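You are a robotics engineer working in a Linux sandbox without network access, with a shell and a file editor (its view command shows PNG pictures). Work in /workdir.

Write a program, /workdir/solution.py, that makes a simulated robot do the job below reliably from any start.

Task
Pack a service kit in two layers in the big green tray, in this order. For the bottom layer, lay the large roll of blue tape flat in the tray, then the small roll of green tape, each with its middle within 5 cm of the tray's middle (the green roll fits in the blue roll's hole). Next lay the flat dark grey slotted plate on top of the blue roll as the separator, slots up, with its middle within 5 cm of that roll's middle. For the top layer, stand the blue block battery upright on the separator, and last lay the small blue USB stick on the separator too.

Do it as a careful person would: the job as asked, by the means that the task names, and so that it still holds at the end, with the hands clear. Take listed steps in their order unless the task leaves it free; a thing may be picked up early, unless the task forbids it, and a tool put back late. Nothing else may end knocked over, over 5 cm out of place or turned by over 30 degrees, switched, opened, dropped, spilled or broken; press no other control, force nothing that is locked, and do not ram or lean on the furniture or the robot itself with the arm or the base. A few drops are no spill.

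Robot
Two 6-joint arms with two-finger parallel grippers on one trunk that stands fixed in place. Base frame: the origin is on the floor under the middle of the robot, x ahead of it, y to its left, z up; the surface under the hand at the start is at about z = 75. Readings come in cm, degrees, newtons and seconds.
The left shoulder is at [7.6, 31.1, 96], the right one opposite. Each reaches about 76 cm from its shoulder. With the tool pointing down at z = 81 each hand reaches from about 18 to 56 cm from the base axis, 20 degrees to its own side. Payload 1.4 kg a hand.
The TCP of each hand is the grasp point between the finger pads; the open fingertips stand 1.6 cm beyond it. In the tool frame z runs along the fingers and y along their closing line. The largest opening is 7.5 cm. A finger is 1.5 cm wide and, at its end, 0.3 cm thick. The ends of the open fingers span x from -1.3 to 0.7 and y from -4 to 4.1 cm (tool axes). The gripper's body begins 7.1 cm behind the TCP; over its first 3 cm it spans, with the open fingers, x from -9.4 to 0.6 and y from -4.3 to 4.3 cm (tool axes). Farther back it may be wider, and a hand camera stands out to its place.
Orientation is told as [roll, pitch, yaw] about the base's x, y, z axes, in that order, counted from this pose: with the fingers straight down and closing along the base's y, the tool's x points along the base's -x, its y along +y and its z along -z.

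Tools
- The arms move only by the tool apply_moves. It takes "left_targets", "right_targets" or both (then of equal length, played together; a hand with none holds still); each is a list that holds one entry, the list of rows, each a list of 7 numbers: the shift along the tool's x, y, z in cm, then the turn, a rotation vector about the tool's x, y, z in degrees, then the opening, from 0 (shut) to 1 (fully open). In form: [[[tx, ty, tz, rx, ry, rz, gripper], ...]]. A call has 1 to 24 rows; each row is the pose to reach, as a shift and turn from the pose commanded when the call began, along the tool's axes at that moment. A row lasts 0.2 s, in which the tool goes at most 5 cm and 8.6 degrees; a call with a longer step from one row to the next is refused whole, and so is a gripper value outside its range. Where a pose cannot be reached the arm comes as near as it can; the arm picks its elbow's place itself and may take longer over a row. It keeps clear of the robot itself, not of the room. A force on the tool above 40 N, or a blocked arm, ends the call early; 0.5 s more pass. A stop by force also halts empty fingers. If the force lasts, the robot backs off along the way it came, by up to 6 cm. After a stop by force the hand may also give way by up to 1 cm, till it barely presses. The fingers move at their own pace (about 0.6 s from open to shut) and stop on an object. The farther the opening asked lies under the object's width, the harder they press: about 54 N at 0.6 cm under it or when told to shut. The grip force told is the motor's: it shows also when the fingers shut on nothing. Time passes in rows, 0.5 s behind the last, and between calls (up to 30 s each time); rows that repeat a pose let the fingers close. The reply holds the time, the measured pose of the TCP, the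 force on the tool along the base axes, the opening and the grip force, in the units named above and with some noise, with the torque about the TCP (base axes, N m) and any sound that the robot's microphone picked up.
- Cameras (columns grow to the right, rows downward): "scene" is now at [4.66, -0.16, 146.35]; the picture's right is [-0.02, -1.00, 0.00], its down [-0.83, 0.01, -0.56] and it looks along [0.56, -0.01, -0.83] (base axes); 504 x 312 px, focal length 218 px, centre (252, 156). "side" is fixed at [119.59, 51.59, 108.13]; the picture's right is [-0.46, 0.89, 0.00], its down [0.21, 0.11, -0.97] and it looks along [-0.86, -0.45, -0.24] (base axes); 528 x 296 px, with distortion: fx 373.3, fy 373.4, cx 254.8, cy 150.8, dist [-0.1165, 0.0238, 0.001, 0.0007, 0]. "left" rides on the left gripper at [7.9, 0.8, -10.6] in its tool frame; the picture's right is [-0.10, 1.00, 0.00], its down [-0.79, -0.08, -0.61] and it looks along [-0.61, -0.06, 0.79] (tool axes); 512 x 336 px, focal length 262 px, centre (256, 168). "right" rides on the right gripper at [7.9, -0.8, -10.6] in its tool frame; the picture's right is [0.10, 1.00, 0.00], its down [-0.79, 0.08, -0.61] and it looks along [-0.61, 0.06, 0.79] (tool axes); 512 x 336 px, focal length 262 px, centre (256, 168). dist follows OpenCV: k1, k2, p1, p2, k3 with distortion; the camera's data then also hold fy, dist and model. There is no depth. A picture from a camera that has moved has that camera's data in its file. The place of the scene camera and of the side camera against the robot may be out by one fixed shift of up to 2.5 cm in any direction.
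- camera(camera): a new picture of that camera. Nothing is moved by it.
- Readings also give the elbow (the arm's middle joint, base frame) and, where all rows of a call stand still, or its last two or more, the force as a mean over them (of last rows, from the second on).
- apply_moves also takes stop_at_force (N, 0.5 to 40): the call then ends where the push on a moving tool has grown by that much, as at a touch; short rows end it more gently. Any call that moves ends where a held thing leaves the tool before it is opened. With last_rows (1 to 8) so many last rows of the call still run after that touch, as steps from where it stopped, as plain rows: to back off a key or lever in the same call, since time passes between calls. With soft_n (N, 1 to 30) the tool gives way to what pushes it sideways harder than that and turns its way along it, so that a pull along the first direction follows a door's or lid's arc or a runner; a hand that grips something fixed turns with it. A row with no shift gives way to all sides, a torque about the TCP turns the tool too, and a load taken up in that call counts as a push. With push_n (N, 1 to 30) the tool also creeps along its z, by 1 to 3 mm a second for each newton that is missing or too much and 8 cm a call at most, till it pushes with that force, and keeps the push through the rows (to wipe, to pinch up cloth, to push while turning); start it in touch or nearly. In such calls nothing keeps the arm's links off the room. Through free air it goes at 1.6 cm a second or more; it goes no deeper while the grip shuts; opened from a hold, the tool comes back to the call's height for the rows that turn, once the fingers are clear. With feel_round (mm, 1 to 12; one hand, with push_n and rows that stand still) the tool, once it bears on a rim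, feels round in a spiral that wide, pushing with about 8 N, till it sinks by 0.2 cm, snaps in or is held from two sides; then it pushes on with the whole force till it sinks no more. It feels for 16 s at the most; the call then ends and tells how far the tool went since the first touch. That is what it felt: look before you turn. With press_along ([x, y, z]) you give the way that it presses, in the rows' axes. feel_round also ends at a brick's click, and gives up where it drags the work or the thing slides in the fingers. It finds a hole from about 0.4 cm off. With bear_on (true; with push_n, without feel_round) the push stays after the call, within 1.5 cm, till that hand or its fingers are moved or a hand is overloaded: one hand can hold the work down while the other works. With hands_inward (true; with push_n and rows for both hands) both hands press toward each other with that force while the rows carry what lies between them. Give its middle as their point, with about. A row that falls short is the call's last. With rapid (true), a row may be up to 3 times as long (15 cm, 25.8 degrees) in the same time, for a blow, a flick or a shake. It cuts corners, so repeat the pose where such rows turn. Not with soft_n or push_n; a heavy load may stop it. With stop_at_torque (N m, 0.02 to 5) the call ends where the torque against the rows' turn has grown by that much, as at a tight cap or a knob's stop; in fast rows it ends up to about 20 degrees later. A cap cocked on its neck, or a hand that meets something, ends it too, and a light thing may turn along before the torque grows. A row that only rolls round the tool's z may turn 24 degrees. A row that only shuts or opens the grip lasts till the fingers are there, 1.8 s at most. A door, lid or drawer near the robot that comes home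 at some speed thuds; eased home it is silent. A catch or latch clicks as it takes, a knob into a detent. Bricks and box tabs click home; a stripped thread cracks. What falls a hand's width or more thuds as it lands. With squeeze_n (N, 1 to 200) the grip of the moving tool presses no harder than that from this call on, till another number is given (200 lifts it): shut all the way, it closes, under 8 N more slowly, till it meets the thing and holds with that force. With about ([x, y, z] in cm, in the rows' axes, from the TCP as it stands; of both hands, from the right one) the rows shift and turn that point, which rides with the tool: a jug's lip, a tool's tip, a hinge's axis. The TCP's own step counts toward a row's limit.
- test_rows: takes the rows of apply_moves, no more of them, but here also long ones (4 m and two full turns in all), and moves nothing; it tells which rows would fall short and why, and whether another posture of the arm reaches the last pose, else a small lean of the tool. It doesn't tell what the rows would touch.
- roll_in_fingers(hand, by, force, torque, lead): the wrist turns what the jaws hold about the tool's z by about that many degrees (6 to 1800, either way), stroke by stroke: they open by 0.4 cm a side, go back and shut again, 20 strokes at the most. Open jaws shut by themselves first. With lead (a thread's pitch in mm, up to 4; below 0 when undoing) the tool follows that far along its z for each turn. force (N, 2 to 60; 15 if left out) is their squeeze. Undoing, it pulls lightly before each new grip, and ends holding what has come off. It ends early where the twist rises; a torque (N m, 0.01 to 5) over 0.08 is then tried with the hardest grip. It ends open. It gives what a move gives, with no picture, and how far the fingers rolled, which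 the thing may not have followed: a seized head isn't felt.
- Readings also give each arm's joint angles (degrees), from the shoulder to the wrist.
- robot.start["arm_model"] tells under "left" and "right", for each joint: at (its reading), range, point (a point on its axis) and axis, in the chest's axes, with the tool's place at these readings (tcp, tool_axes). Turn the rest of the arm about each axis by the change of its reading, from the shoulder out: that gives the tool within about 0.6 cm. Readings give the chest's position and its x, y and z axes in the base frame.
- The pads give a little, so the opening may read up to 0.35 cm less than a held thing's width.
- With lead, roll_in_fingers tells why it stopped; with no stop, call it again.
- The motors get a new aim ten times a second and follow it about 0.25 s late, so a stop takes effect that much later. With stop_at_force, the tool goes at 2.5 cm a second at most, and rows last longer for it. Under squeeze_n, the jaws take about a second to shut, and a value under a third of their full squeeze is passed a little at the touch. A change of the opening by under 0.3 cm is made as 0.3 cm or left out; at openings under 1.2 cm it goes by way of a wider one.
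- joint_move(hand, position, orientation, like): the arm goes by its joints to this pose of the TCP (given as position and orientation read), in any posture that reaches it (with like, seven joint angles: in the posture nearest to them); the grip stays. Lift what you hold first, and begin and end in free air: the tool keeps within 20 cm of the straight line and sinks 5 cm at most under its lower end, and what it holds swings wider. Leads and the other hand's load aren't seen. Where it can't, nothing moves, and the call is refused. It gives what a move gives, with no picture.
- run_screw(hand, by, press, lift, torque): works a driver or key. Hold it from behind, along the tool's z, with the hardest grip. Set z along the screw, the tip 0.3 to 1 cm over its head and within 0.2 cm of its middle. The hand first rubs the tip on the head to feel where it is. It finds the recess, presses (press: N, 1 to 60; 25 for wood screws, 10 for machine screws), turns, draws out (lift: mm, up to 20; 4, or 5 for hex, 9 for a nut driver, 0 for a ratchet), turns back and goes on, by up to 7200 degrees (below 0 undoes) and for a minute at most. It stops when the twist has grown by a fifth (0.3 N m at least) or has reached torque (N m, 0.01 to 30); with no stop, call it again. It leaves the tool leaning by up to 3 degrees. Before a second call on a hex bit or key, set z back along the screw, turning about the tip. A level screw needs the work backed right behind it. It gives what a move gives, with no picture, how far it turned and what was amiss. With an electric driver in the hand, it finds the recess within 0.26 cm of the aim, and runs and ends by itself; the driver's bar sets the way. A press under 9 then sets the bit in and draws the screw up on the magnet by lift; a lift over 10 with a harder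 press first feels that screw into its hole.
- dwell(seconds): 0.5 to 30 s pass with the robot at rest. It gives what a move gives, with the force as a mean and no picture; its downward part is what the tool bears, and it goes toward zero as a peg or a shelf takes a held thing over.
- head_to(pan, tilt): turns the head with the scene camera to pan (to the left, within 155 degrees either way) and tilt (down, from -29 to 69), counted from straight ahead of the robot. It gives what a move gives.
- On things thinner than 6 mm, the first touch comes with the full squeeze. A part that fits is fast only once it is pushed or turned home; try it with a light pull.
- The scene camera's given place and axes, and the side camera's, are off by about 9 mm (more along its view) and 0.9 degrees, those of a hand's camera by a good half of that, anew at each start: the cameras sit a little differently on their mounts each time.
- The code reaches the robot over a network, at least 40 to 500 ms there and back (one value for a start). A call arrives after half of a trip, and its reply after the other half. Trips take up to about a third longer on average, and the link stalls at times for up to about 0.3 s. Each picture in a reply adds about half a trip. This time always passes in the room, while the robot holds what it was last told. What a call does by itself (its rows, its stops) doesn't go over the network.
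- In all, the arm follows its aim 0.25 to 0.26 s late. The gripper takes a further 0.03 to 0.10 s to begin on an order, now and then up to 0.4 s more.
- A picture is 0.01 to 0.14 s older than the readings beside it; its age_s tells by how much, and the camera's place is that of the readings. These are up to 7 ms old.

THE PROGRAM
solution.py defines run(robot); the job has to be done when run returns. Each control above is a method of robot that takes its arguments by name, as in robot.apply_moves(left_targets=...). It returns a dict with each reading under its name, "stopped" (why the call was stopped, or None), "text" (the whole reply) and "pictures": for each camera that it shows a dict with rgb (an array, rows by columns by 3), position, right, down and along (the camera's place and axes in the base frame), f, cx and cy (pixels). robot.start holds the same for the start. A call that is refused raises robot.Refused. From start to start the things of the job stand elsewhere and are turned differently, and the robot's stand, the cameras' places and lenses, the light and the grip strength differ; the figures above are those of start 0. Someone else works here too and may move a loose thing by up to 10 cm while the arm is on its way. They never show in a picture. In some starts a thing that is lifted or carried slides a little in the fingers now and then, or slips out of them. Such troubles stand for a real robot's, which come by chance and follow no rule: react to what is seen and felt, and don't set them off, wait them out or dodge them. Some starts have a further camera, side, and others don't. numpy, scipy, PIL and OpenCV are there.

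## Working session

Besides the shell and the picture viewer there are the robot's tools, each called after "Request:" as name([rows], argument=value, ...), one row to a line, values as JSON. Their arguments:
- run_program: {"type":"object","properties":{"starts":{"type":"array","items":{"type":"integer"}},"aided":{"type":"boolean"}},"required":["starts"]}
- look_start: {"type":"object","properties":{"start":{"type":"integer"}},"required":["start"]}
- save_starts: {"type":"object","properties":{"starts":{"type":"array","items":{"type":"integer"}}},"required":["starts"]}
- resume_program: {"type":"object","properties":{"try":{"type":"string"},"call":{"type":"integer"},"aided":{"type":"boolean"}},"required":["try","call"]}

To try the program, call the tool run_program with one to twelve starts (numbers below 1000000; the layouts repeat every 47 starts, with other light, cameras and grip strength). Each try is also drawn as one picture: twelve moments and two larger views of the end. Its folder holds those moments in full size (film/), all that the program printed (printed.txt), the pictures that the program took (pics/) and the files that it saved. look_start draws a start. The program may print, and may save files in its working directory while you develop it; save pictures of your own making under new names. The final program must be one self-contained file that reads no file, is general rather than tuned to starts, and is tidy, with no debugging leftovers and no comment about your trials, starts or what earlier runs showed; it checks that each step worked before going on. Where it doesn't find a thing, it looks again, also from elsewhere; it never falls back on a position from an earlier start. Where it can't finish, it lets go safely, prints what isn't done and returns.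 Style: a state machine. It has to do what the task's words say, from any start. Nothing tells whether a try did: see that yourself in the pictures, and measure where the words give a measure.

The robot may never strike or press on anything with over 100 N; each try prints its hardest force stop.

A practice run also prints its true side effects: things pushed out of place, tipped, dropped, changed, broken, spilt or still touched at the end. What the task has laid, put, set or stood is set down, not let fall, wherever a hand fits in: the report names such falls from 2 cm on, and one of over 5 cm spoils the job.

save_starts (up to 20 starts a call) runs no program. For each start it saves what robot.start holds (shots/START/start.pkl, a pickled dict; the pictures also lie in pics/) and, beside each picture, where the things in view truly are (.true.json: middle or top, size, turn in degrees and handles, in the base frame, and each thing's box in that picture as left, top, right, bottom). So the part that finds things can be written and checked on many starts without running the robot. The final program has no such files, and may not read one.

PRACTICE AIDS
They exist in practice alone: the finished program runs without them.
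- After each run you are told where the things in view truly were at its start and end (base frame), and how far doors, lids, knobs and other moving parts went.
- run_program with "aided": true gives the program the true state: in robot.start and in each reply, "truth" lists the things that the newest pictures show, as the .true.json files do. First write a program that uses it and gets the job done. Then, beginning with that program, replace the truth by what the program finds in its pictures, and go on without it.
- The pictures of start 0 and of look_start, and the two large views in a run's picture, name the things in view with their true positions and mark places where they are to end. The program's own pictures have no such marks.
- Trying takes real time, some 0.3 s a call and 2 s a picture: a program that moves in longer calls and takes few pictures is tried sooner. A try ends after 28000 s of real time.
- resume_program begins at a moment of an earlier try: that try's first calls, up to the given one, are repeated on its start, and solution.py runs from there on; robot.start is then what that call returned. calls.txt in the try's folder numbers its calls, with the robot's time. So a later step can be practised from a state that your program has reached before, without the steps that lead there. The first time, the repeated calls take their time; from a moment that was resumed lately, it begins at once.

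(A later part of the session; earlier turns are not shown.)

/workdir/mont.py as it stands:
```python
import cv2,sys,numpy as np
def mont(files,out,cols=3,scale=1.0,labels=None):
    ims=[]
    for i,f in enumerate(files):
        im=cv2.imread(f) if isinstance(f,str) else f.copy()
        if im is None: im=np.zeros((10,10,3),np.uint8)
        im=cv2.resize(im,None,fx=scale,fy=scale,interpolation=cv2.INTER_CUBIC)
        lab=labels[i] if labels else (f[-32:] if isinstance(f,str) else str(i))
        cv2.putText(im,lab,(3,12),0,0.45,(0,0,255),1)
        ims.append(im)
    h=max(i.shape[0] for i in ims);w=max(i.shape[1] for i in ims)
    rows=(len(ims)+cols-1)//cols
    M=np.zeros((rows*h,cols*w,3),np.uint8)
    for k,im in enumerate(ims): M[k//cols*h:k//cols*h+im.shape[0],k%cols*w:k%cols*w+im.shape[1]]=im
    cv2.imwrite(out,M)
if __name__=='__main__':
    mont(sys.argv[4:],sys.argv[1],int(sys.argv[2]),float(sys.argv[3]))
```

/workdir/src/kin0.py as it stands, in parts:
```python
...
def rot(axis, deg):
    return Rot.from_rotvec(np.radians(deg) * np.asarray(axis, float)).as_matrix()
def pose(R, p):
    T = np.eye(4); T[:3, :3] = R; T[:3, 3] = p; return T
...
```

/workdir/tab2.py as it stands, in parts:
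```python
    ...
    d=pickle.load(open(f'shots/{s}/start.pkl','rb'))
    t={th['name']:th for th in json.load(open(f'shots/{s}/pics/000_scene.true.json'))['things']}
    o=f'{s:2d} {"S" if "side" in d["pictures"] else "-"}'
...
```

```bash
cd /workdir; ls runs/003_start0 runs/003_start0/*/; tail -n +2 runs/003_start0/printed.txt | cut -c1-220 | head -70; head -5 runs/003_start0/calls.txt | cut -c1-200
```

```text
runs/003_start0:
calls.txt
film
film.png
log.pkl
pics
printed.txt
solution.py

runs/003_start0/film/:
00_0s.png
01_4s.png
02_10s.png
03_16s.png
04_22s.png
05_27s.png
06_27s.png
07_29s.png
08_35s.png
09_40s.png
10_46s.png
11_50s.png

runs/003_start0/pics/:
000_left.json
000_left.png
000_right.json
000_right.png
000_scene.json
000_scene.png
000_side.json
000_side.png
003_scene.json
003_scene.png
006_right.json
006_right.png
010_right.json
010_right.png
013_right.json
013_right.png
014_side.json
014_side.png
016_right.json
016_right.png
019_right.json
019_right.png
022_right.json
022_right.png
026_right.json
026_right.png
029_right.json
029_right.png
033_right.json
033_right.png
034_side.json
034_side.png
035_scene.json
035_scene.png
040_left.json
040_left.png
043_left.json
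043_left.png
047_left.json
047_left.png
050_left.json
050_left.png
053_side.json
053_side.png
054_left.json
054_left.png
056_side.json
056_side.png
057_left.json
057_left.png
right t 2.4 goal [ 28. -46.  98.] err [-0.05  0.08  0.15] [-0.2  -0.11 -0.  ] F [-3.0, 3.1, -2.2] None q [-35.8, 9.2, 0.0, 94.3, 76.3, 90.1, -0.8] [-35.77   9.18  94.28  76.34  90.1   -0.77] []
time: 2.4
left_position: [25.77, 46.99, 97.48]
left_orientation: [0.6, 0.0, 0.1]
left_wrist_force: [-0.8, 0.4, 0.7]
left_moment: [-0.03, 0.0, -0.02]
left_grip_width: 7.51
left_gripper_force: 0.0
left_joint angles: [-34.9, 4.7, 0.0, 100.9, 74.0, 90.5, -34.7]
left_elbow: [9.4, 32.4, 122.29]
right_position: [27.95, -45.92, 98.15]
right_orientation: [-0.1, -0.2, -35.0]
right_wrist_force: [-3.0, 3.1, -2.2]
right_moment: [-0.04, 0.0, -0.06]
right_grip_width: 7.51
right_gripper_force: 0.1
right_joint angles: [-35.8, 9.2, 0.0, 94.3, 76.3, 90.1, -0.8]
right_elbow: [11.0, -33.61, 122.1]
right joints allow a turn about the tool's z of: [120.0, -120.0]
chest position: [-0.0, 0.01, 96.0]
chest axes: [[1.0, 0.0, 0.0], [0.0, 1.0, 0.0], [0.0, 0.0, 1.0]]
head pan, tilt: [-1.0, 55.7]
time: 3.6
left_position: [25.77, 46.99, 97.48]
left_orientation: [0.6, 0.0, 0.1]
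left_wrist_force: [0.7, 0.2, 0.0]
left_moment: [0.0, 0.02, 0.01]
left_grip_width: 7.51
left_gripper_force: 0.1
left_joint angles: [-34.9, 4.7, 0.0, 100.9, 74.0, 90.5, -34.7]
left_elbow: [9.4, 32.4, 122.29]
right_position: [27.96, -45.92, 98.15]
right_orientation: [-0.1, -0.2, -35.0]
right_wrist_force: [-2.5, 1.3, -1.2]
right_moment: [-0.04, 0.0, -0.01]
right_grip_width: 7.51
right_gripper_force: 0.0
right_joint angles: [-35.8, 9.2, 0.0, 94.3, 76.3, 90.1, -0.8]
right_elbow: [11.0, -33.61, 122.1]
chest position: [-0.0, 0.01, 96.0]
chest axes: [[1.0, 0.0, 0.0], [0.0, 1.0, 0.0], [0.0, 0.0, 1.0]]
head pan, tilt: [-0.1, 55.0] []
taken dict_keys(['stopped', 'text', 'taken', 'truth', 'pictures'])
right t 6.0 goal [ 37.6 -22.4  91.5] err [-0.28 -0.05 -0.1 ] [0.38 0.15 0.  ] F [0.4, -0.6, 0.6] None q [5.5, 12.4, 0.0, 106.1, 61.7, 89.6, 88.5] [  5.5   12.39 106.04  61.68  89.6   88.5 ] []
right t 7.1 goal [ 37.6 -22.4  91.5] err [ 0.07  0.02 -0.01] [0.1  0.01 0.1 ] F [-2.8, -0.2, -0.7] None q [5.7, 13.0, 0.0, 105.0, 62.0, 89.9, 88.6] [  5.72  12.99 105.03  61.98  89.9   88.62] []
right t 8.6 goal [ 37.6 -22.4  84.5] err [ 0.45 -0.03  0.43] [ 0.07 -0.6  -0.  ] F [-0.2, 0.6, 2.3] None q [5.6, 18.4, 0.0, 114.0, 47.0, 89.9, 88.6] [  5.61  18.45 113.94  47.01  89.99  88.61] []
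right t 9.6 goal [ 37.6 -22.4  84.5] err [-0.15 -0.01 -0.08] [-0.11  0.09  0.1 ] F [-0.1, -0.5, 0.8] None q [5.8, 18.4, 0.0, 115.4, 46.3, 90.1, 88.7] [  5.81  18.42 115.28  46.39  90.1   88.71] []
right t 11.1 goal [ 37.6 -22.4  79.5] err [ 0.16 -0.01  0.06] [-0.07 -0.21  0.  ] F [0.9, -0.5, 3.1] None q [5.7, 25.0, 0.0, 119.1, 35.8, 90.1, 88.7] [  5.75  24.99 119.13  35.68  90.1   88.75] []
right t 12.2 goal [ 37.6 -22.4  79.5] err [-0.07 -0.07 -0.23] [-0.05  0.4  -0.1 ] F [-0.9, 0.5, 1.5] None q [5.7, 25.4, 0.0, 119.3, 35.7, 90.0, 88.7] [  5.64  25.45 119.3   35.66  90.01  88.74] []
right t 14.1 goal [ 37.6 -22.4  79.5] err [-0.12  0.01 -0.24] [-0.05  0.4   0.  ] F [1.4, -0.1, 0.0] None q [5.8, 25.4, 0.0, 119.5, 35.5, 90.0, 88.8] [  5.79  25.4  119.4   35.6   90.01  88.79] []
right t 16.1 goal [ 37.6 -22.4  89.5] err [-0.4  -0.01 -0.29] [-0.09  0.69  0.  ] F [-1.3, 0.2, -3.2] None q [5.8, 14.1, 0.0, 109.1, 57.6, 90.1, 88.8] [  5.81  14.04 109.11  57.55  90.01  88.81] []
right t 19.4 goal [ 46.6 -27.1  91.4] err [-0.02  0.06  0.6 ] [-0.47 -0.5  -0.07] F [-3.6, 0.5, -0.6] None q [4.6, 21.4, 0.0, 92.8, 45.4, 92.1, 4.2] [ 4.56 21.35 92.77 45.47 92.06  4.18] []
right t 20.5 goal [ 46.6 -27.1  91.4] err [0.43 0.06 0.4 ] [ 0.28 -1.2  -0.19] F [-0.3, 0.8, 1.1] None q [4.2, 21.7, 0.0, 92.8, 44.3, 91.3, 4.2] [ 4.22 21.74 92.82 44.28 91.33  4.21] []
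right t 22.2 goal [ 50.6 -27.1  84.4] err [-0.4   0.1  -0.33] [-0.   0.7  0.1] F [-5.6, -0.1, 0.4] None q [4.0, 35.0, 0.0, 90.7, 35.1, 91.3, 3.7] [ 4.   34.97 90.75 35.03 91.29  3.68] []
right t 23.2 goal [ 50.6 -27.1  84.4] err [ 0.04 -0.03 -0.2 ] [0.28 0.3  0.  ] F [-4.1, 0.4, 0.7] None q [3.7, 35.4, 0.0, 89.9, 35.1, 91.0, 3.6] [ 3.69 35.41 89.77 35.14 90.98  3.57] []
right t 24.9 goal [ 59.  -21.8  87.4] err [-0.08 -0.08  0.39] [ 0.25 -0.08 -0.03] F [-0.4, -0.2, 0.4] None q [9.1, 39.9, 0.0, 78.3, 26.8, 92.1, 3.5] [ 9.11 39.84 78.35 26.76 92.18  3.53] []
right t 26.0 goal [ 59.  -21.8  87.4] err [ 0.03 -0.13  0.21] [ 0.02 -0.2  -0.1 ] F [-3.3, -1.2, 0.6] None q [9.1, 40.1, 0.0, 78.3, 26.5, 92.4, 3.5] [ 9.12 40.12 78.34 26.41 92.43  3.45] []
right t 27.5 goal [ 63.  -21.8  84.4] err [0.18 0.37 0.05] [-0.12 -0.51  0.18] F [-6.7, -0.4, -1.1] None q [9.0, 52.3, 0.0, 64.2, 28.1, 92.4, 3.0] [ 8.97 52.25 64.31 28.   92.33  2.99] []
right t 28.5 goal [ 63.  -21.8  84.4] err [0.2  0.15 0.06] [-0.13 -0.41 -0.02] F [0.0, -0.1, 1.4] None q [8.7, 52.3, 0.0, 64.2, 28.2, 92.2, 2.9] [ 8.74 52.31 64.15 28.21 92.31  2.97] []
right t 31.8 goal [ 35. -30.  98.] err [ 0.16 -0.38 -0.17] [-0.2  1.2 -0.2] F [3.0, 0.8, 1.3] None q [-0.6, 15.0, 0.0, 88.2, 78.0, 90.2, -0.4] [-0.57 15.03 88.13 78.04 90.21 -0.37] []
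left t 33.5 goal [38.3 42.5 89.9] err [-0.52  0.29 -0.02] [0.06 0.21 0.12] F [-4.1, -0.9, 0.4] None q [-21.4, 18.1, 0.0, 101.3, 51.0, 88.2, -11.1] [-21.38  18.09 101.27  51.    88.19 -11.12] []
left t 34.6 goal [38.3 42.5 89.9] err [ 0.18 -0.16  0.1 ] [ 0.03 -0.2   0.  ] F [-4.5, -0.8, 0.0] None q [-20.4, 18.6, 0.0, 100.3, 51.0, 88.2, -10.3] [-20.39  18.71 100.15  51.1   88.17 -10.23] []
left t 36.2 goal [39.3 42.5 81.9] err [0.33 0.13 0.49] [ 0.12 -0.69  0.  ] F [-0.2, 0.7, 0.8] None q [-20.2, 27.1, 0.0, 107.0, 35.5, 88.2, -10.0] [-20.23  27.02 106.96  35.48  88.11 -10.06] []
left t 37.3 goal [39.3 42.5 81.9] err [ 0.03 -0.12 -0.15] [-0.03  0.2  -0.1 ] F [-2.9, 0.0, 2.9] None q [-19.9, 27.7, 0.0, 107.6, 35.0, 88.3, -9.9] [-19.95  27.75 107.52  35.08  88.3   -9.91] []
left t 39.2 goal [50.3 47.5 90.2] err [ 0.1  -0.19  0.23] [0.1  0.02 0.12] F [-1.2, -1.1, -0.1] None q [-20.9, 51.5, 0.0, 46.7, 71.9, 88.2, -10.7] [-20.94  51.66  46.45  72.05  88.23 -10.68] []
left t 40.2 goal [50.3 47.5 90.2] err [ 0.02 -0.01 -0.07] [0.08 0.12 0.12] F [1.3, -0.7, 1.8] None q [-21.2, 51.6, 0.0, 47.3, 71.4, 88.2, -10.9] [-21.16  51.68  47.1   71.49  88.21 -10.9 ] []
left t 41.7 goal [51.3 47.5 82.2] err [-0.11  0.25  0.26] [ 0.21 -0.06 -0.07] F [1.0, -0.7, 1.4] None q [-21.1, 55.5, 0.0, 57.5, 57.0, 88.2, -11.0] [-21.05  55.5   57.52  57.03  88.25 -10.98] []
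left t 42.8 goal [51.3 47.5 82.2] err [-0.04  0.1  -0.08] [ 0.11 -0.08 -0.08] F [-0.8, 0.3, 1.5] None q [-20.9, 55.7, 0.0, 57.9, 56.5, 88.2, -10.8] [-20.9   55.74  57.86  56.46  88.18 -10.83] []
left t 45.7 goal [50. 35. 92.] err [-0.13 -0.24 -1.57] [-1.03  1.37  0.3 ] F [0.4, -0.3, -1.5] None q [-1.6, 47.5, 0.0, 54.9, 79.1, 89.0, -61.3] [ -1.55  47.52  54.78  79.09  89.01 -61.27] []
left t 49.0 goal [50. 35. 92.] err [ 0.07 -0.19  0.51] [ 0.2  -0.88 -1.2 ] F [4.8, -1.1, 0.9] None q [-7.3, 55.0, 0.0, 36.1, 87.9, 90.1, 11.5] [-7.33 55.06 36.14 87.9  90.08 11.47] []
1 2.4 s apply_moves
2 3.6 s head_to
3 3.7 s camera
4 6.0 s apply_moves
5 7.1 s apply_moves
```

```bash
cd /workdir; P=runs/003_start0/pics; python3 mont.py v/a.png 3 1.25 $P/{003_scene,006_right,010_right,013_right,016_right,019_right,022_right,026_right,029_right,033_right,034_side,035_scene}.png; python3 mont.py v/b.png 3 1.25 $P/{040_left,043_left,047_left,050_left,053_side,054_left,056_side,057_left,014_side}.png
```

```text
(no output)
```

View /workdir/v/a.png

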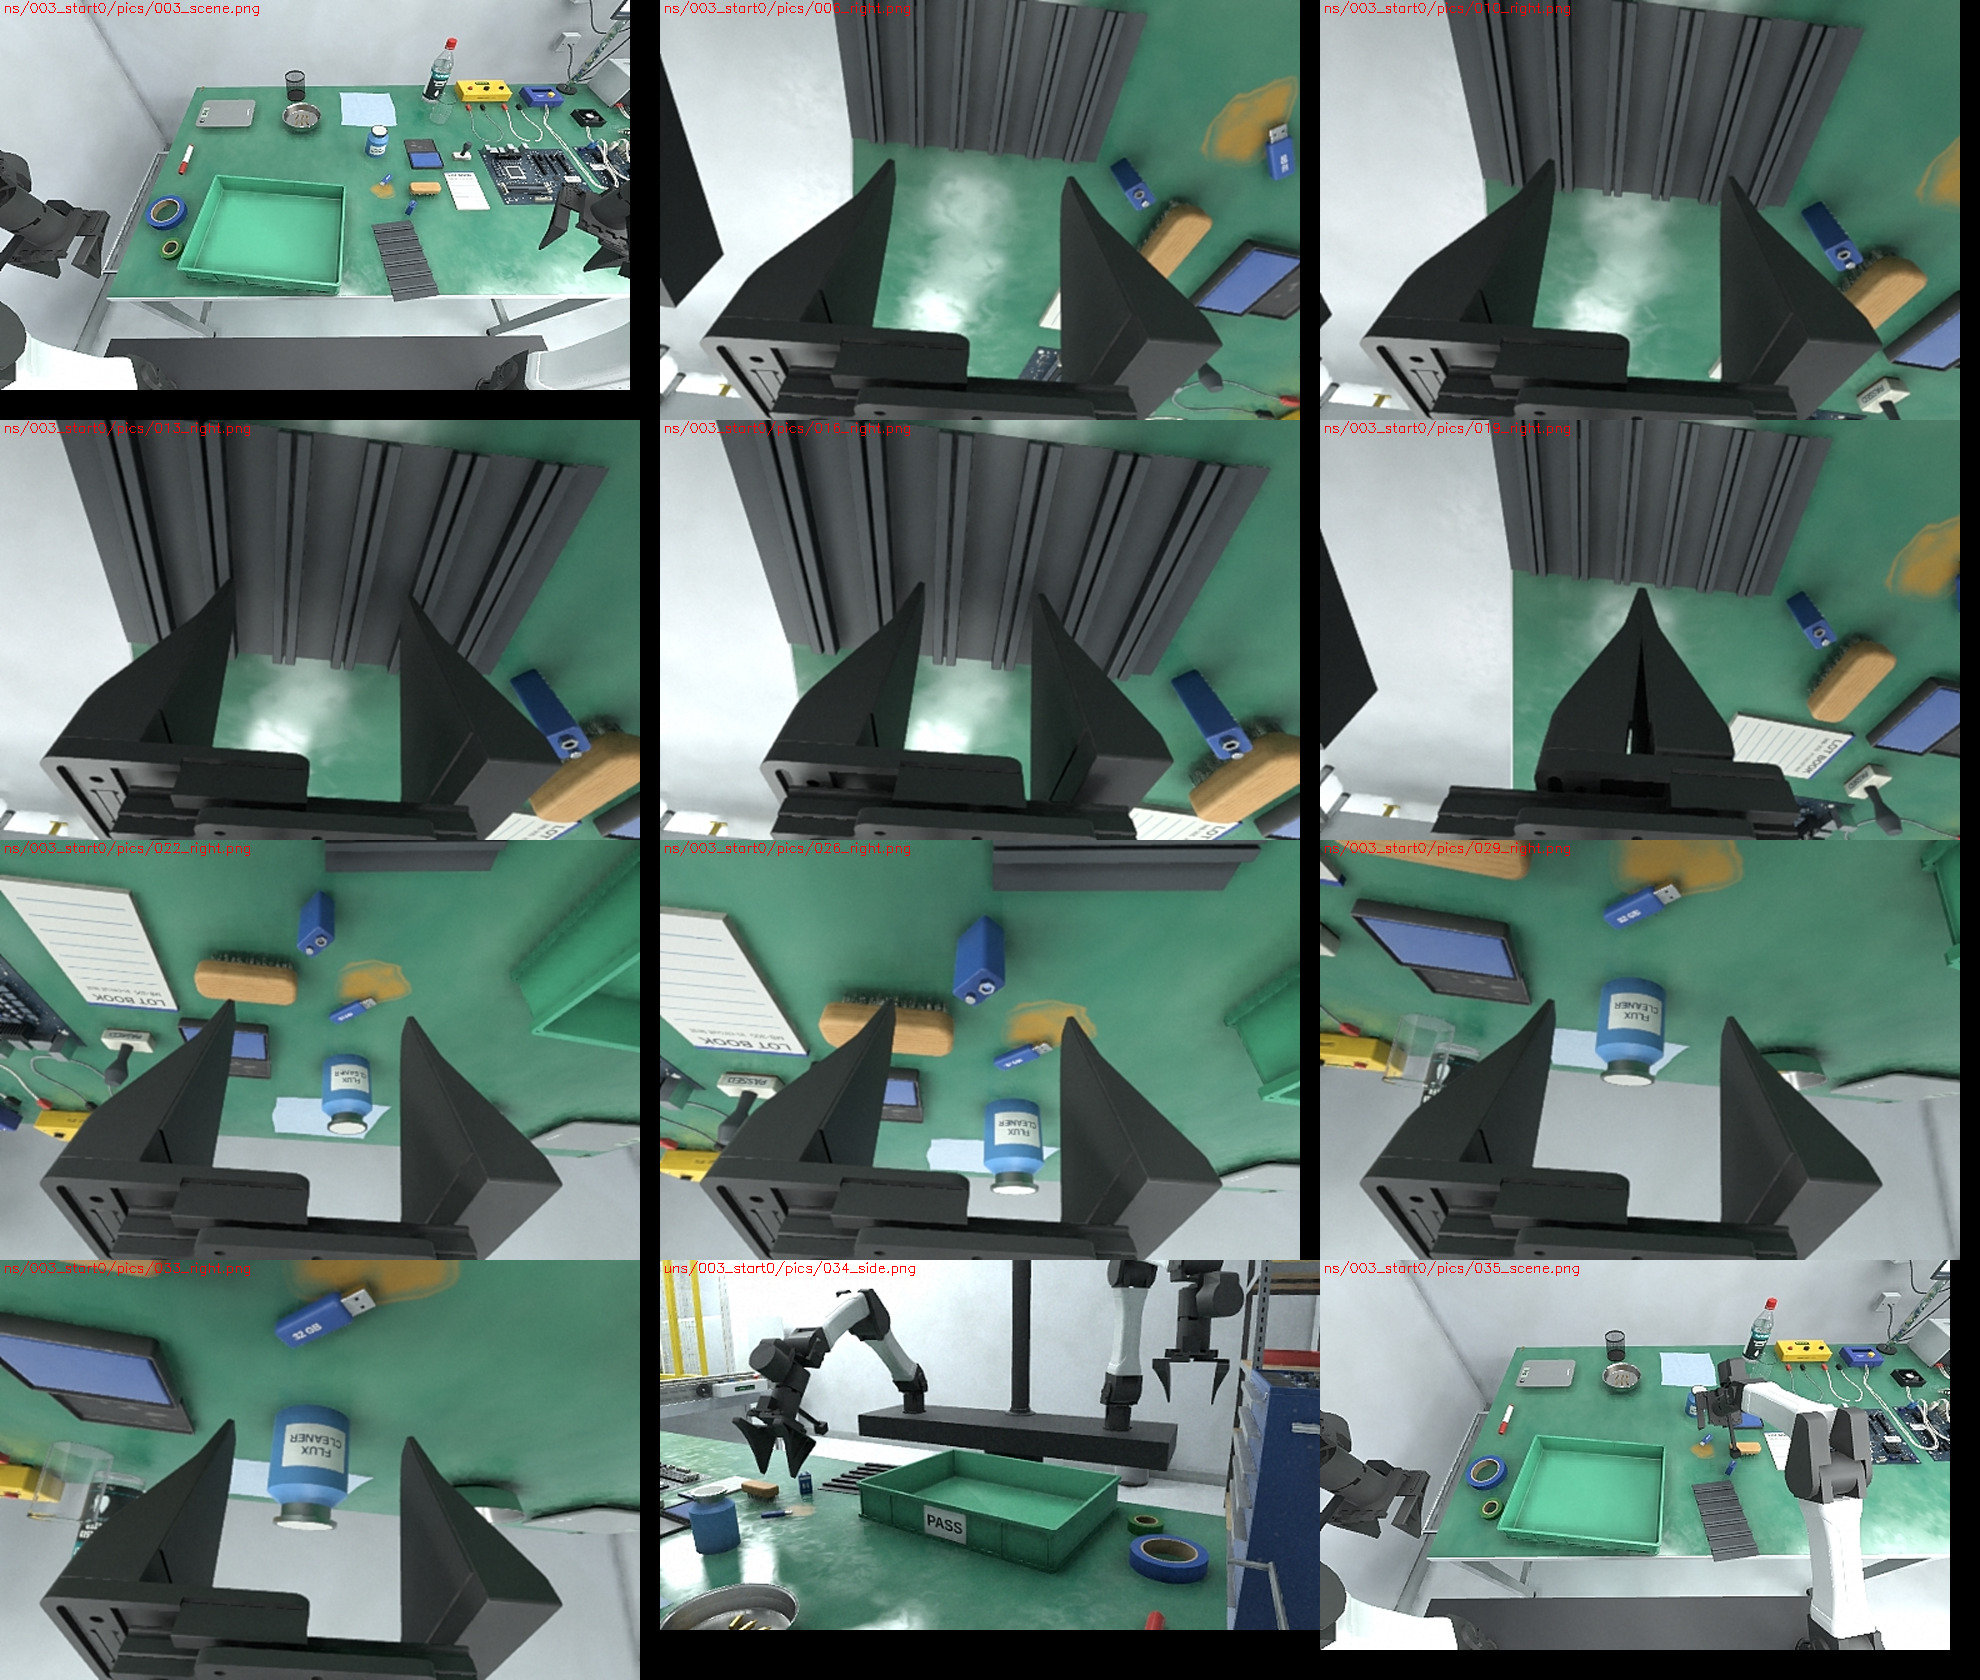

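View /workdir/v/b.png

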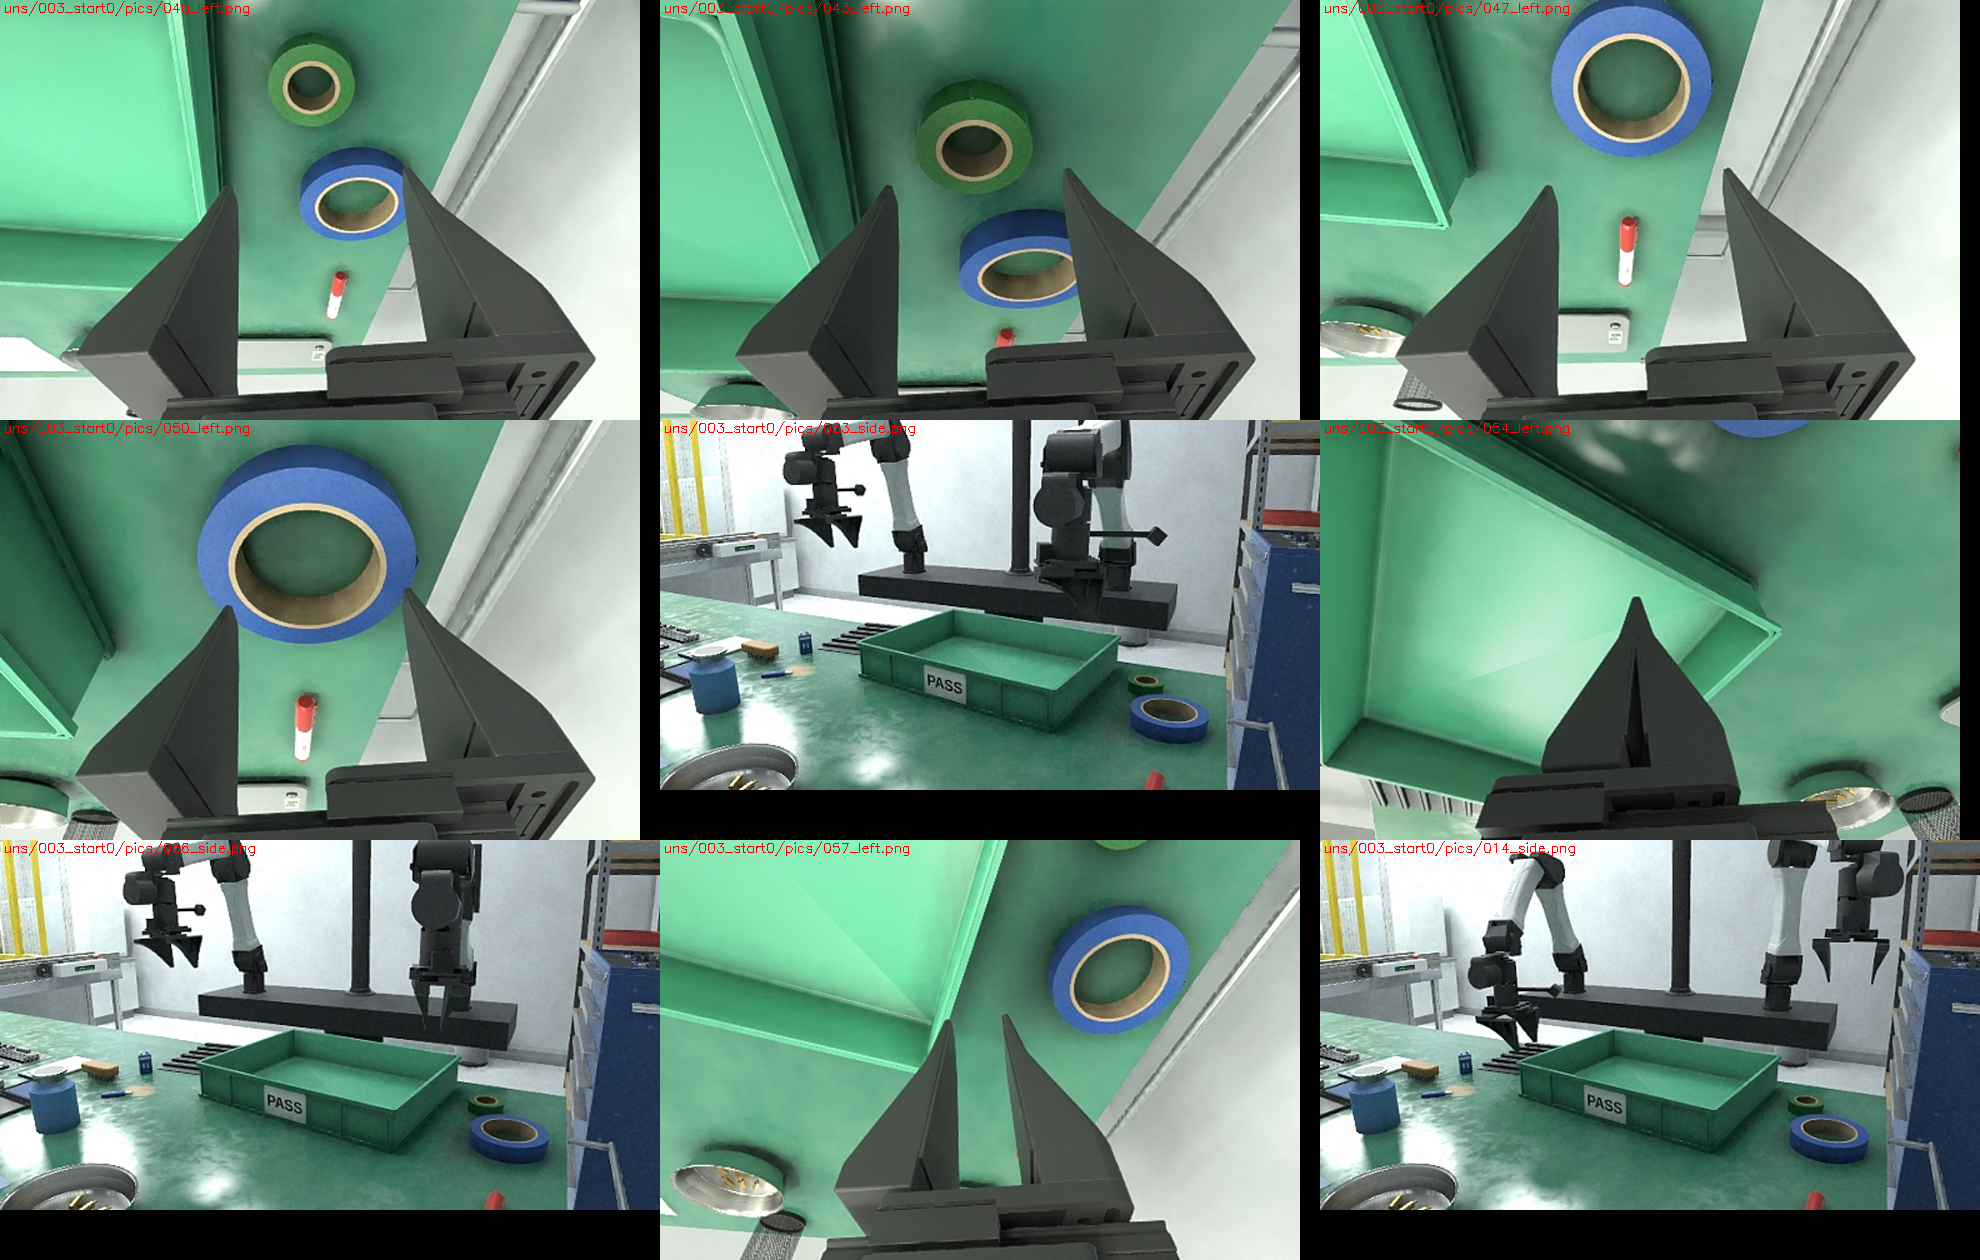

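```bash
cd /workdir; cat > dev.py <<'E'
import sys; sys.path.insert(0,'src')
from kin0 import *
import cv2,json,glob
from mont import mont
np.set_printoptions(precision=2,suppress=True,linewidth=200)
def load(path):
    p=json.load(open(path.replace('.png','.json'))); p['rgb']=cv2.imread(path)[:,:,::-1].copy()
    for k in ('position','right','down','along'): p[k]=np.array(p[k])
    return p
def camT(p): return pose(np.array([p['right'],p['down'],p['along']]).T,p['position'])
def proj(p,X,C=None):
    C=camT(p) if C is None else C
    Y=(np.asarray(X,float)-C[:3,3])@C[:3,:3]
    return Y[...,:2]/np.maximum(Y[...,2:],.1)*p['f']+[p['cx'],p['cy']]
def boxlines(c,s,yaw):
    R=rot([0,0,1],yaw); L=[]
    for ax in range(3):
        for a in (-1,1):
            for b in (-1,1):
                v=np.zeros((2,3)); v[:,ax]=[-1,1]; v[:,(ax+1)%3]=a; v[:,(ax+2)%3]=b
                L.append(np.linspace(*((v*np.array(s)/2)@R.T+c),12))
    return L
def circ(c,r):
    t=np.linspace(0,2*np.pi,50); return np.c_[r*np.cos(t),r*np.sin(t),0*t]+c
def draw(im,p,lines,S,C=None,col=(0,0,255)):
    for l in lines:
        Cc=camT(p) if C is None else C
        l=l[((l-Cc[:3,3])@Cc[:3,2])>1]
        if len(l)>1: cv2.polylines(im,[((proj(p,l,C)*S-.5)*16).astype(np.int32)],False,col,1,cv2.LINE_AA,4)
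def big(p,S): return cv2.resize(p['rgb'][:,:,::-1],None,fx=S,fy=S,interpolation=cv2.INTER_CUBIC)
def truth(s): return {t['name']:t for t in json.load(open(f'shots/{s}/pics/000_scene.true.json'))['things']}
def tlines(tr):
    L=[]
    for n,t in tr.items():
        if 'centre' not in t: continue
        c=np.array(t['centre'])
        if 'tape' in n: L+=[circ(c+[0,0,k*t['size'][2]/2],t['size'][0]/2) for k in (-1,1)]
        else: L+=boxlines(c,t['size'],t['yaw'])
    return L
E
cat > t2.py <<'E'
from dev import *
P='runs/003_start0/pics/'
ims=[]
for n in '003_scene,006_right,013_right,026_right,033_right,050_left'.split(','):
    p=load(P+n+'.png'); im=big(p,1.25); draw(im,p,tlines(truth(0)),1.25); ims.append(im)
mont(ims,'v/a.png',3)
a=cv2.imread(P+'053_side.png'); b=cv2.imread(P+'034_side.png'); c=cv2.imread('shots/2/pics/000_side.png')
g=lambda x:(255*(x/255.)**.6).astype(np.uint8)
mont([g(a[0:170,280:420]),g(b[40:190,40:190]),g(c[0:150,110:260]),g(b[0:150,370:490])],'v/b.png',4,3.2)
E
python3 t2.py
```

```text
(no output)
```

View /workdir/v/a.png

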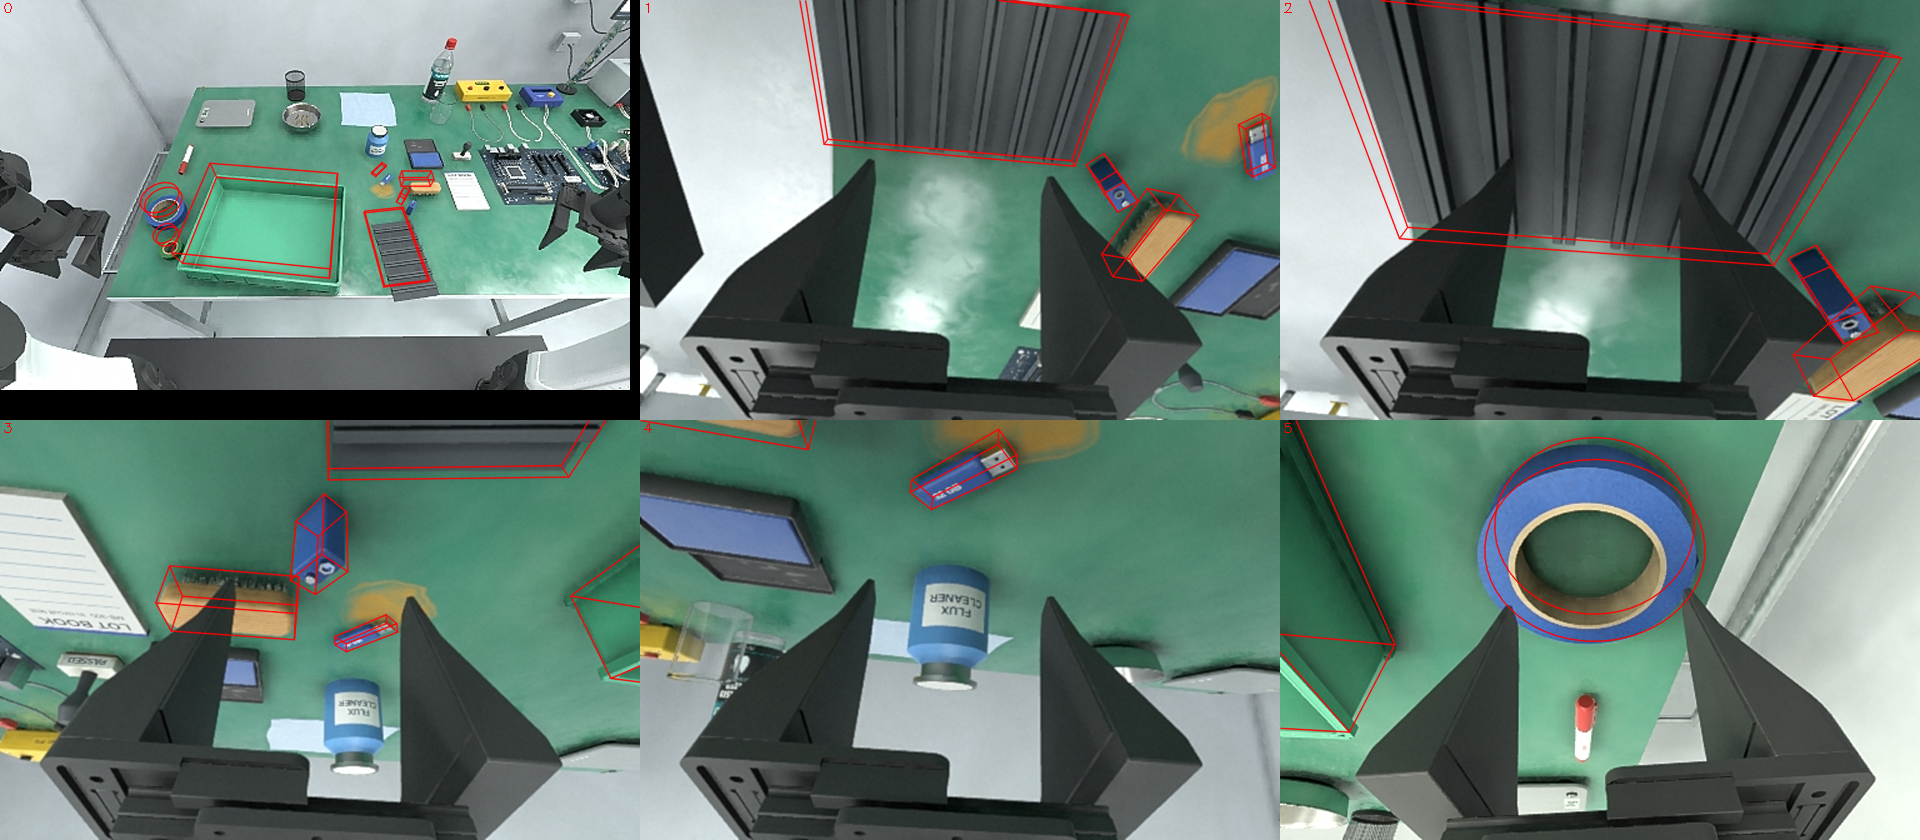

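View /workdir/v/b.png

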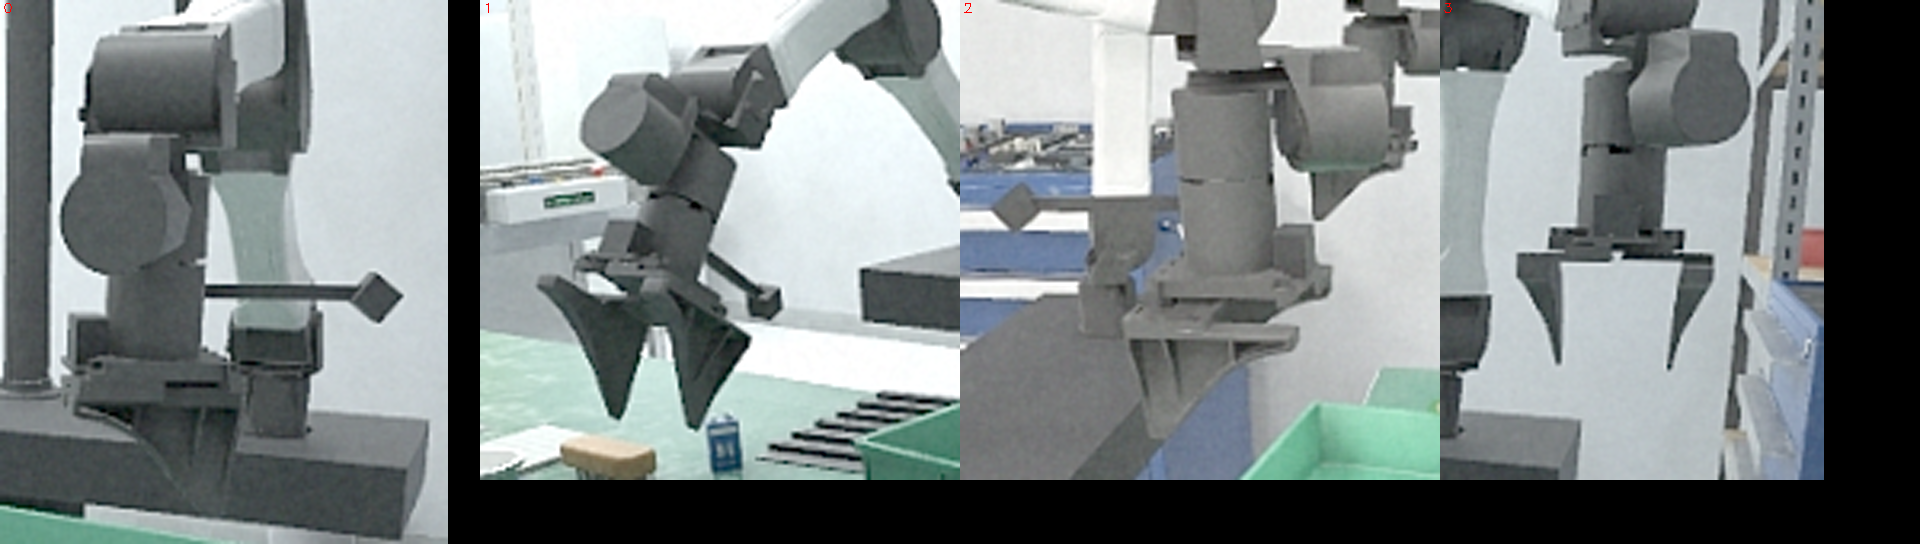

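```bash
cd /workdir; cat > t3.py <<'E'
from dev import *
P='runs/003_start0/pics/'
def grid(im,x0,y0,S,st=20):
    for x in range((x0//st+1)*st,x0+int(im.shape[1]/S),st): cv2.line(im,(int((x-x0)*S),0),(int((x-x0)*S),8),(0,255,255),1); cv2.putText(im,str(x),(int((x-x0)*S)-10,20),0,.35,(0,255,255),1)
    for y in range((y0//st+1)*st,y0+int(im.shape[0]/S),st): cv2.line(im,(0,int((y-y0)*S)),(8,int((y-y0)*S)),(0,255,255),1); cv2.putText(im,str(y),(10,int((y-y0)*S)+4),0,.35,(0,255,255),1)
    return im
def crop(f,x0,x1,y0,y1,S,g=.7):
    a=cv2.imread(f)[y0:y1,x0:x1]; a=(255*(a/255.)**g).astype(np.uint8)
    return grid(cv2.resize(a,None,fx=S,fy=S,interpolation=cv2.INTER_CUBIC),x0,y0,S)
if __name__=='__main__':
    a=crop(P+'016_right.png',40,512,0,220,3.4)
    b=[crop(P+'026_right.png',215,295,50,140,5),crop(P+'033_right.png',215,305,10,100,5),crop(P+'016_right.png',400,485,190,280,5)]
    b=np.hstack(b); M=np.zeros((a.shape[0]+b.shape[0],a.shape[1],3),np.uint8); M[:a.shape[0]]=a; M[a.shape[0]:,:b.shape[1]]=b
    cv2.imwrite('v/a.png',M)
E
python3 t3.py
```

```text
(no output)
```

View /workdir/v/a.png

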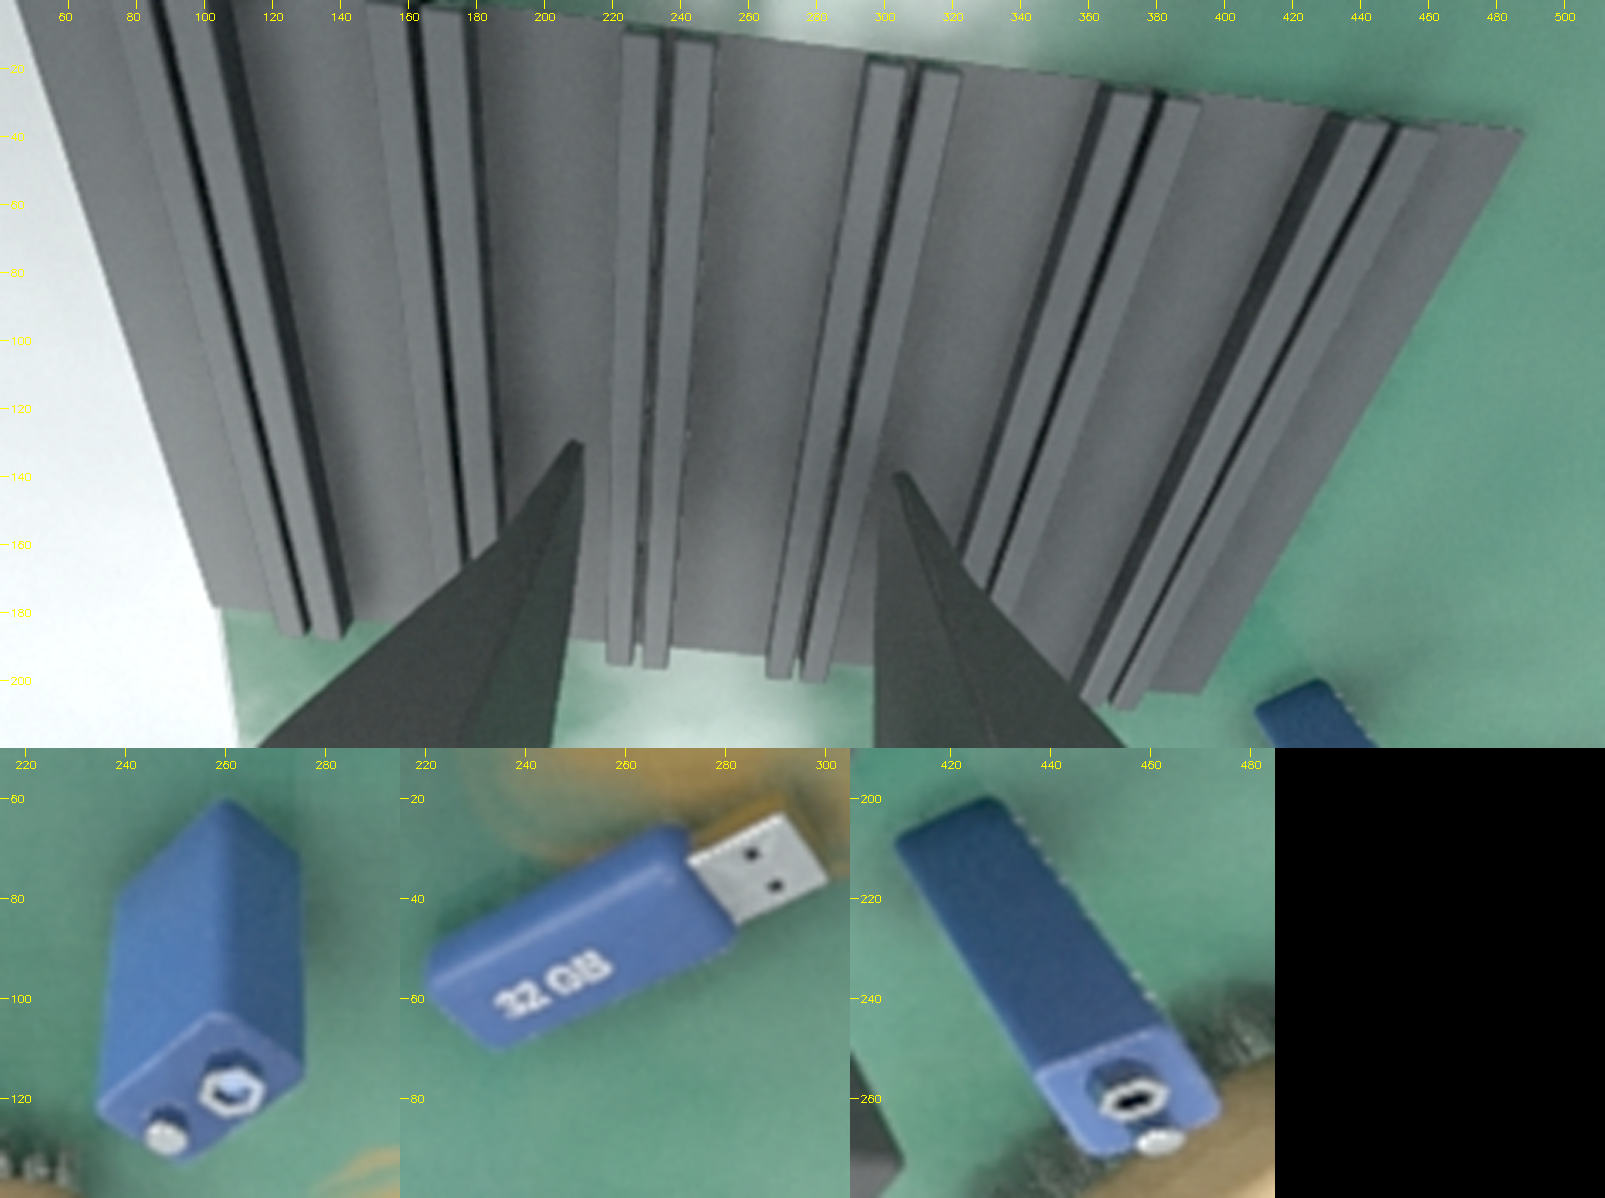

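```bash
cd /workdir; cat > t4.py <<'E'
from dev import *
from scipy.optimize import least_squares
from t3 import crop
P='runs/003_start0/pics/'
p=load(P+'016_right.png'); C0=camT(p)
O=pose(rot([0,0,1],97),[37.6,-22.4,75])
z=lambda x,y:(x/3.4+40,y/3.4)
def pts(s):
    pitch,hw,sl,hb=s
    return [((-6,11.25,hb),z(1524,130)),((6,11.25,hb),z(1199,693)),((6,-11.25,hb),z(215,606)),
     ((6,-pitch/2-hw,1),z(606,664)),((6,-pitch/2-sl,1),z(633,666)),((6,-pitch/2+sl,1),z(643,667)),((6,-pitch/2+hw,1),z(668,669)),
     ((6,pitch/2-hw,1),z(765,678)),((6,pitch/2+hw,1),z(826,684)),((6,2.5*pitch+hw,1),z(1131,711)),((6,-2.5*pitch-hw,1),z(279,635)),((6,-2.5*pitch+hw,1),z(342,640)),
     ((-6,-pitch/2-hw,1),z(625,34)),((-6,-pitch/2-sl,1),z(660,37)),((-6,-pitch/2+sl,1),z(678,40)),((-6,-pitch/2+hw,1),z(714,44)),
     ((-6,pitch/2-hw,1),z(869,62)),((-6,pitch/2-sl,1),z(906,66)),((-6,pitch/2+sl,1),z(923,69)),((-6,pitch/2+hw,1),z(960,73)),((-6,1.5*pitch-hw,1),z(1114,92)),((-6,2.5*pitch-hw,1),z(1353,120))]
for sg in (1,-1):
    def res(v):
        C=C0@pose(Rot.from_rotvec(v[:3],degrees=True).as_matrix(),v[3:6]); q=pts(v[6:])
        X=np.array([a for a,b in q])*[1,sg,1]@O[:3,:3].T+O[:3,3]
        return (proj(p,X,C)-np.array([b for a,b in q])).ravel()
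    r=least_squares(res,[0]*6+[3.5,.65,.15,.4]); print(sg,r.x,np.abs(r.fun).max())
mont([crop(P+'047_left.png',0,140,90,200,5),crop(P+'054_left.png',260,400,110,220,5),crop(P+'003_scene.png',110,290,125,245,3.9),crop(P+'040_left.png',180,320,10,120,5),crop(P+'022_right.png',110,400,115,300,2.4),crop(P+'050_left.png',110,400,115,300,2.4)],'v/a.png',3,.9)
E
python3 t4.py
```

```text
1 [-1.49e+02 -2.48e+01  1.12e+01  4.68e+00 -1.31e+01  2.93e+01 -3.70e+00 -3.61e-01 -1.53e-01  1.62e+09] 220.3828578686165
-1 [-178.3   -15.4    -8.9    -1.17   -4.97   31.9     3.52    0.65    0.12    1.75] 1.1766886028060242
```

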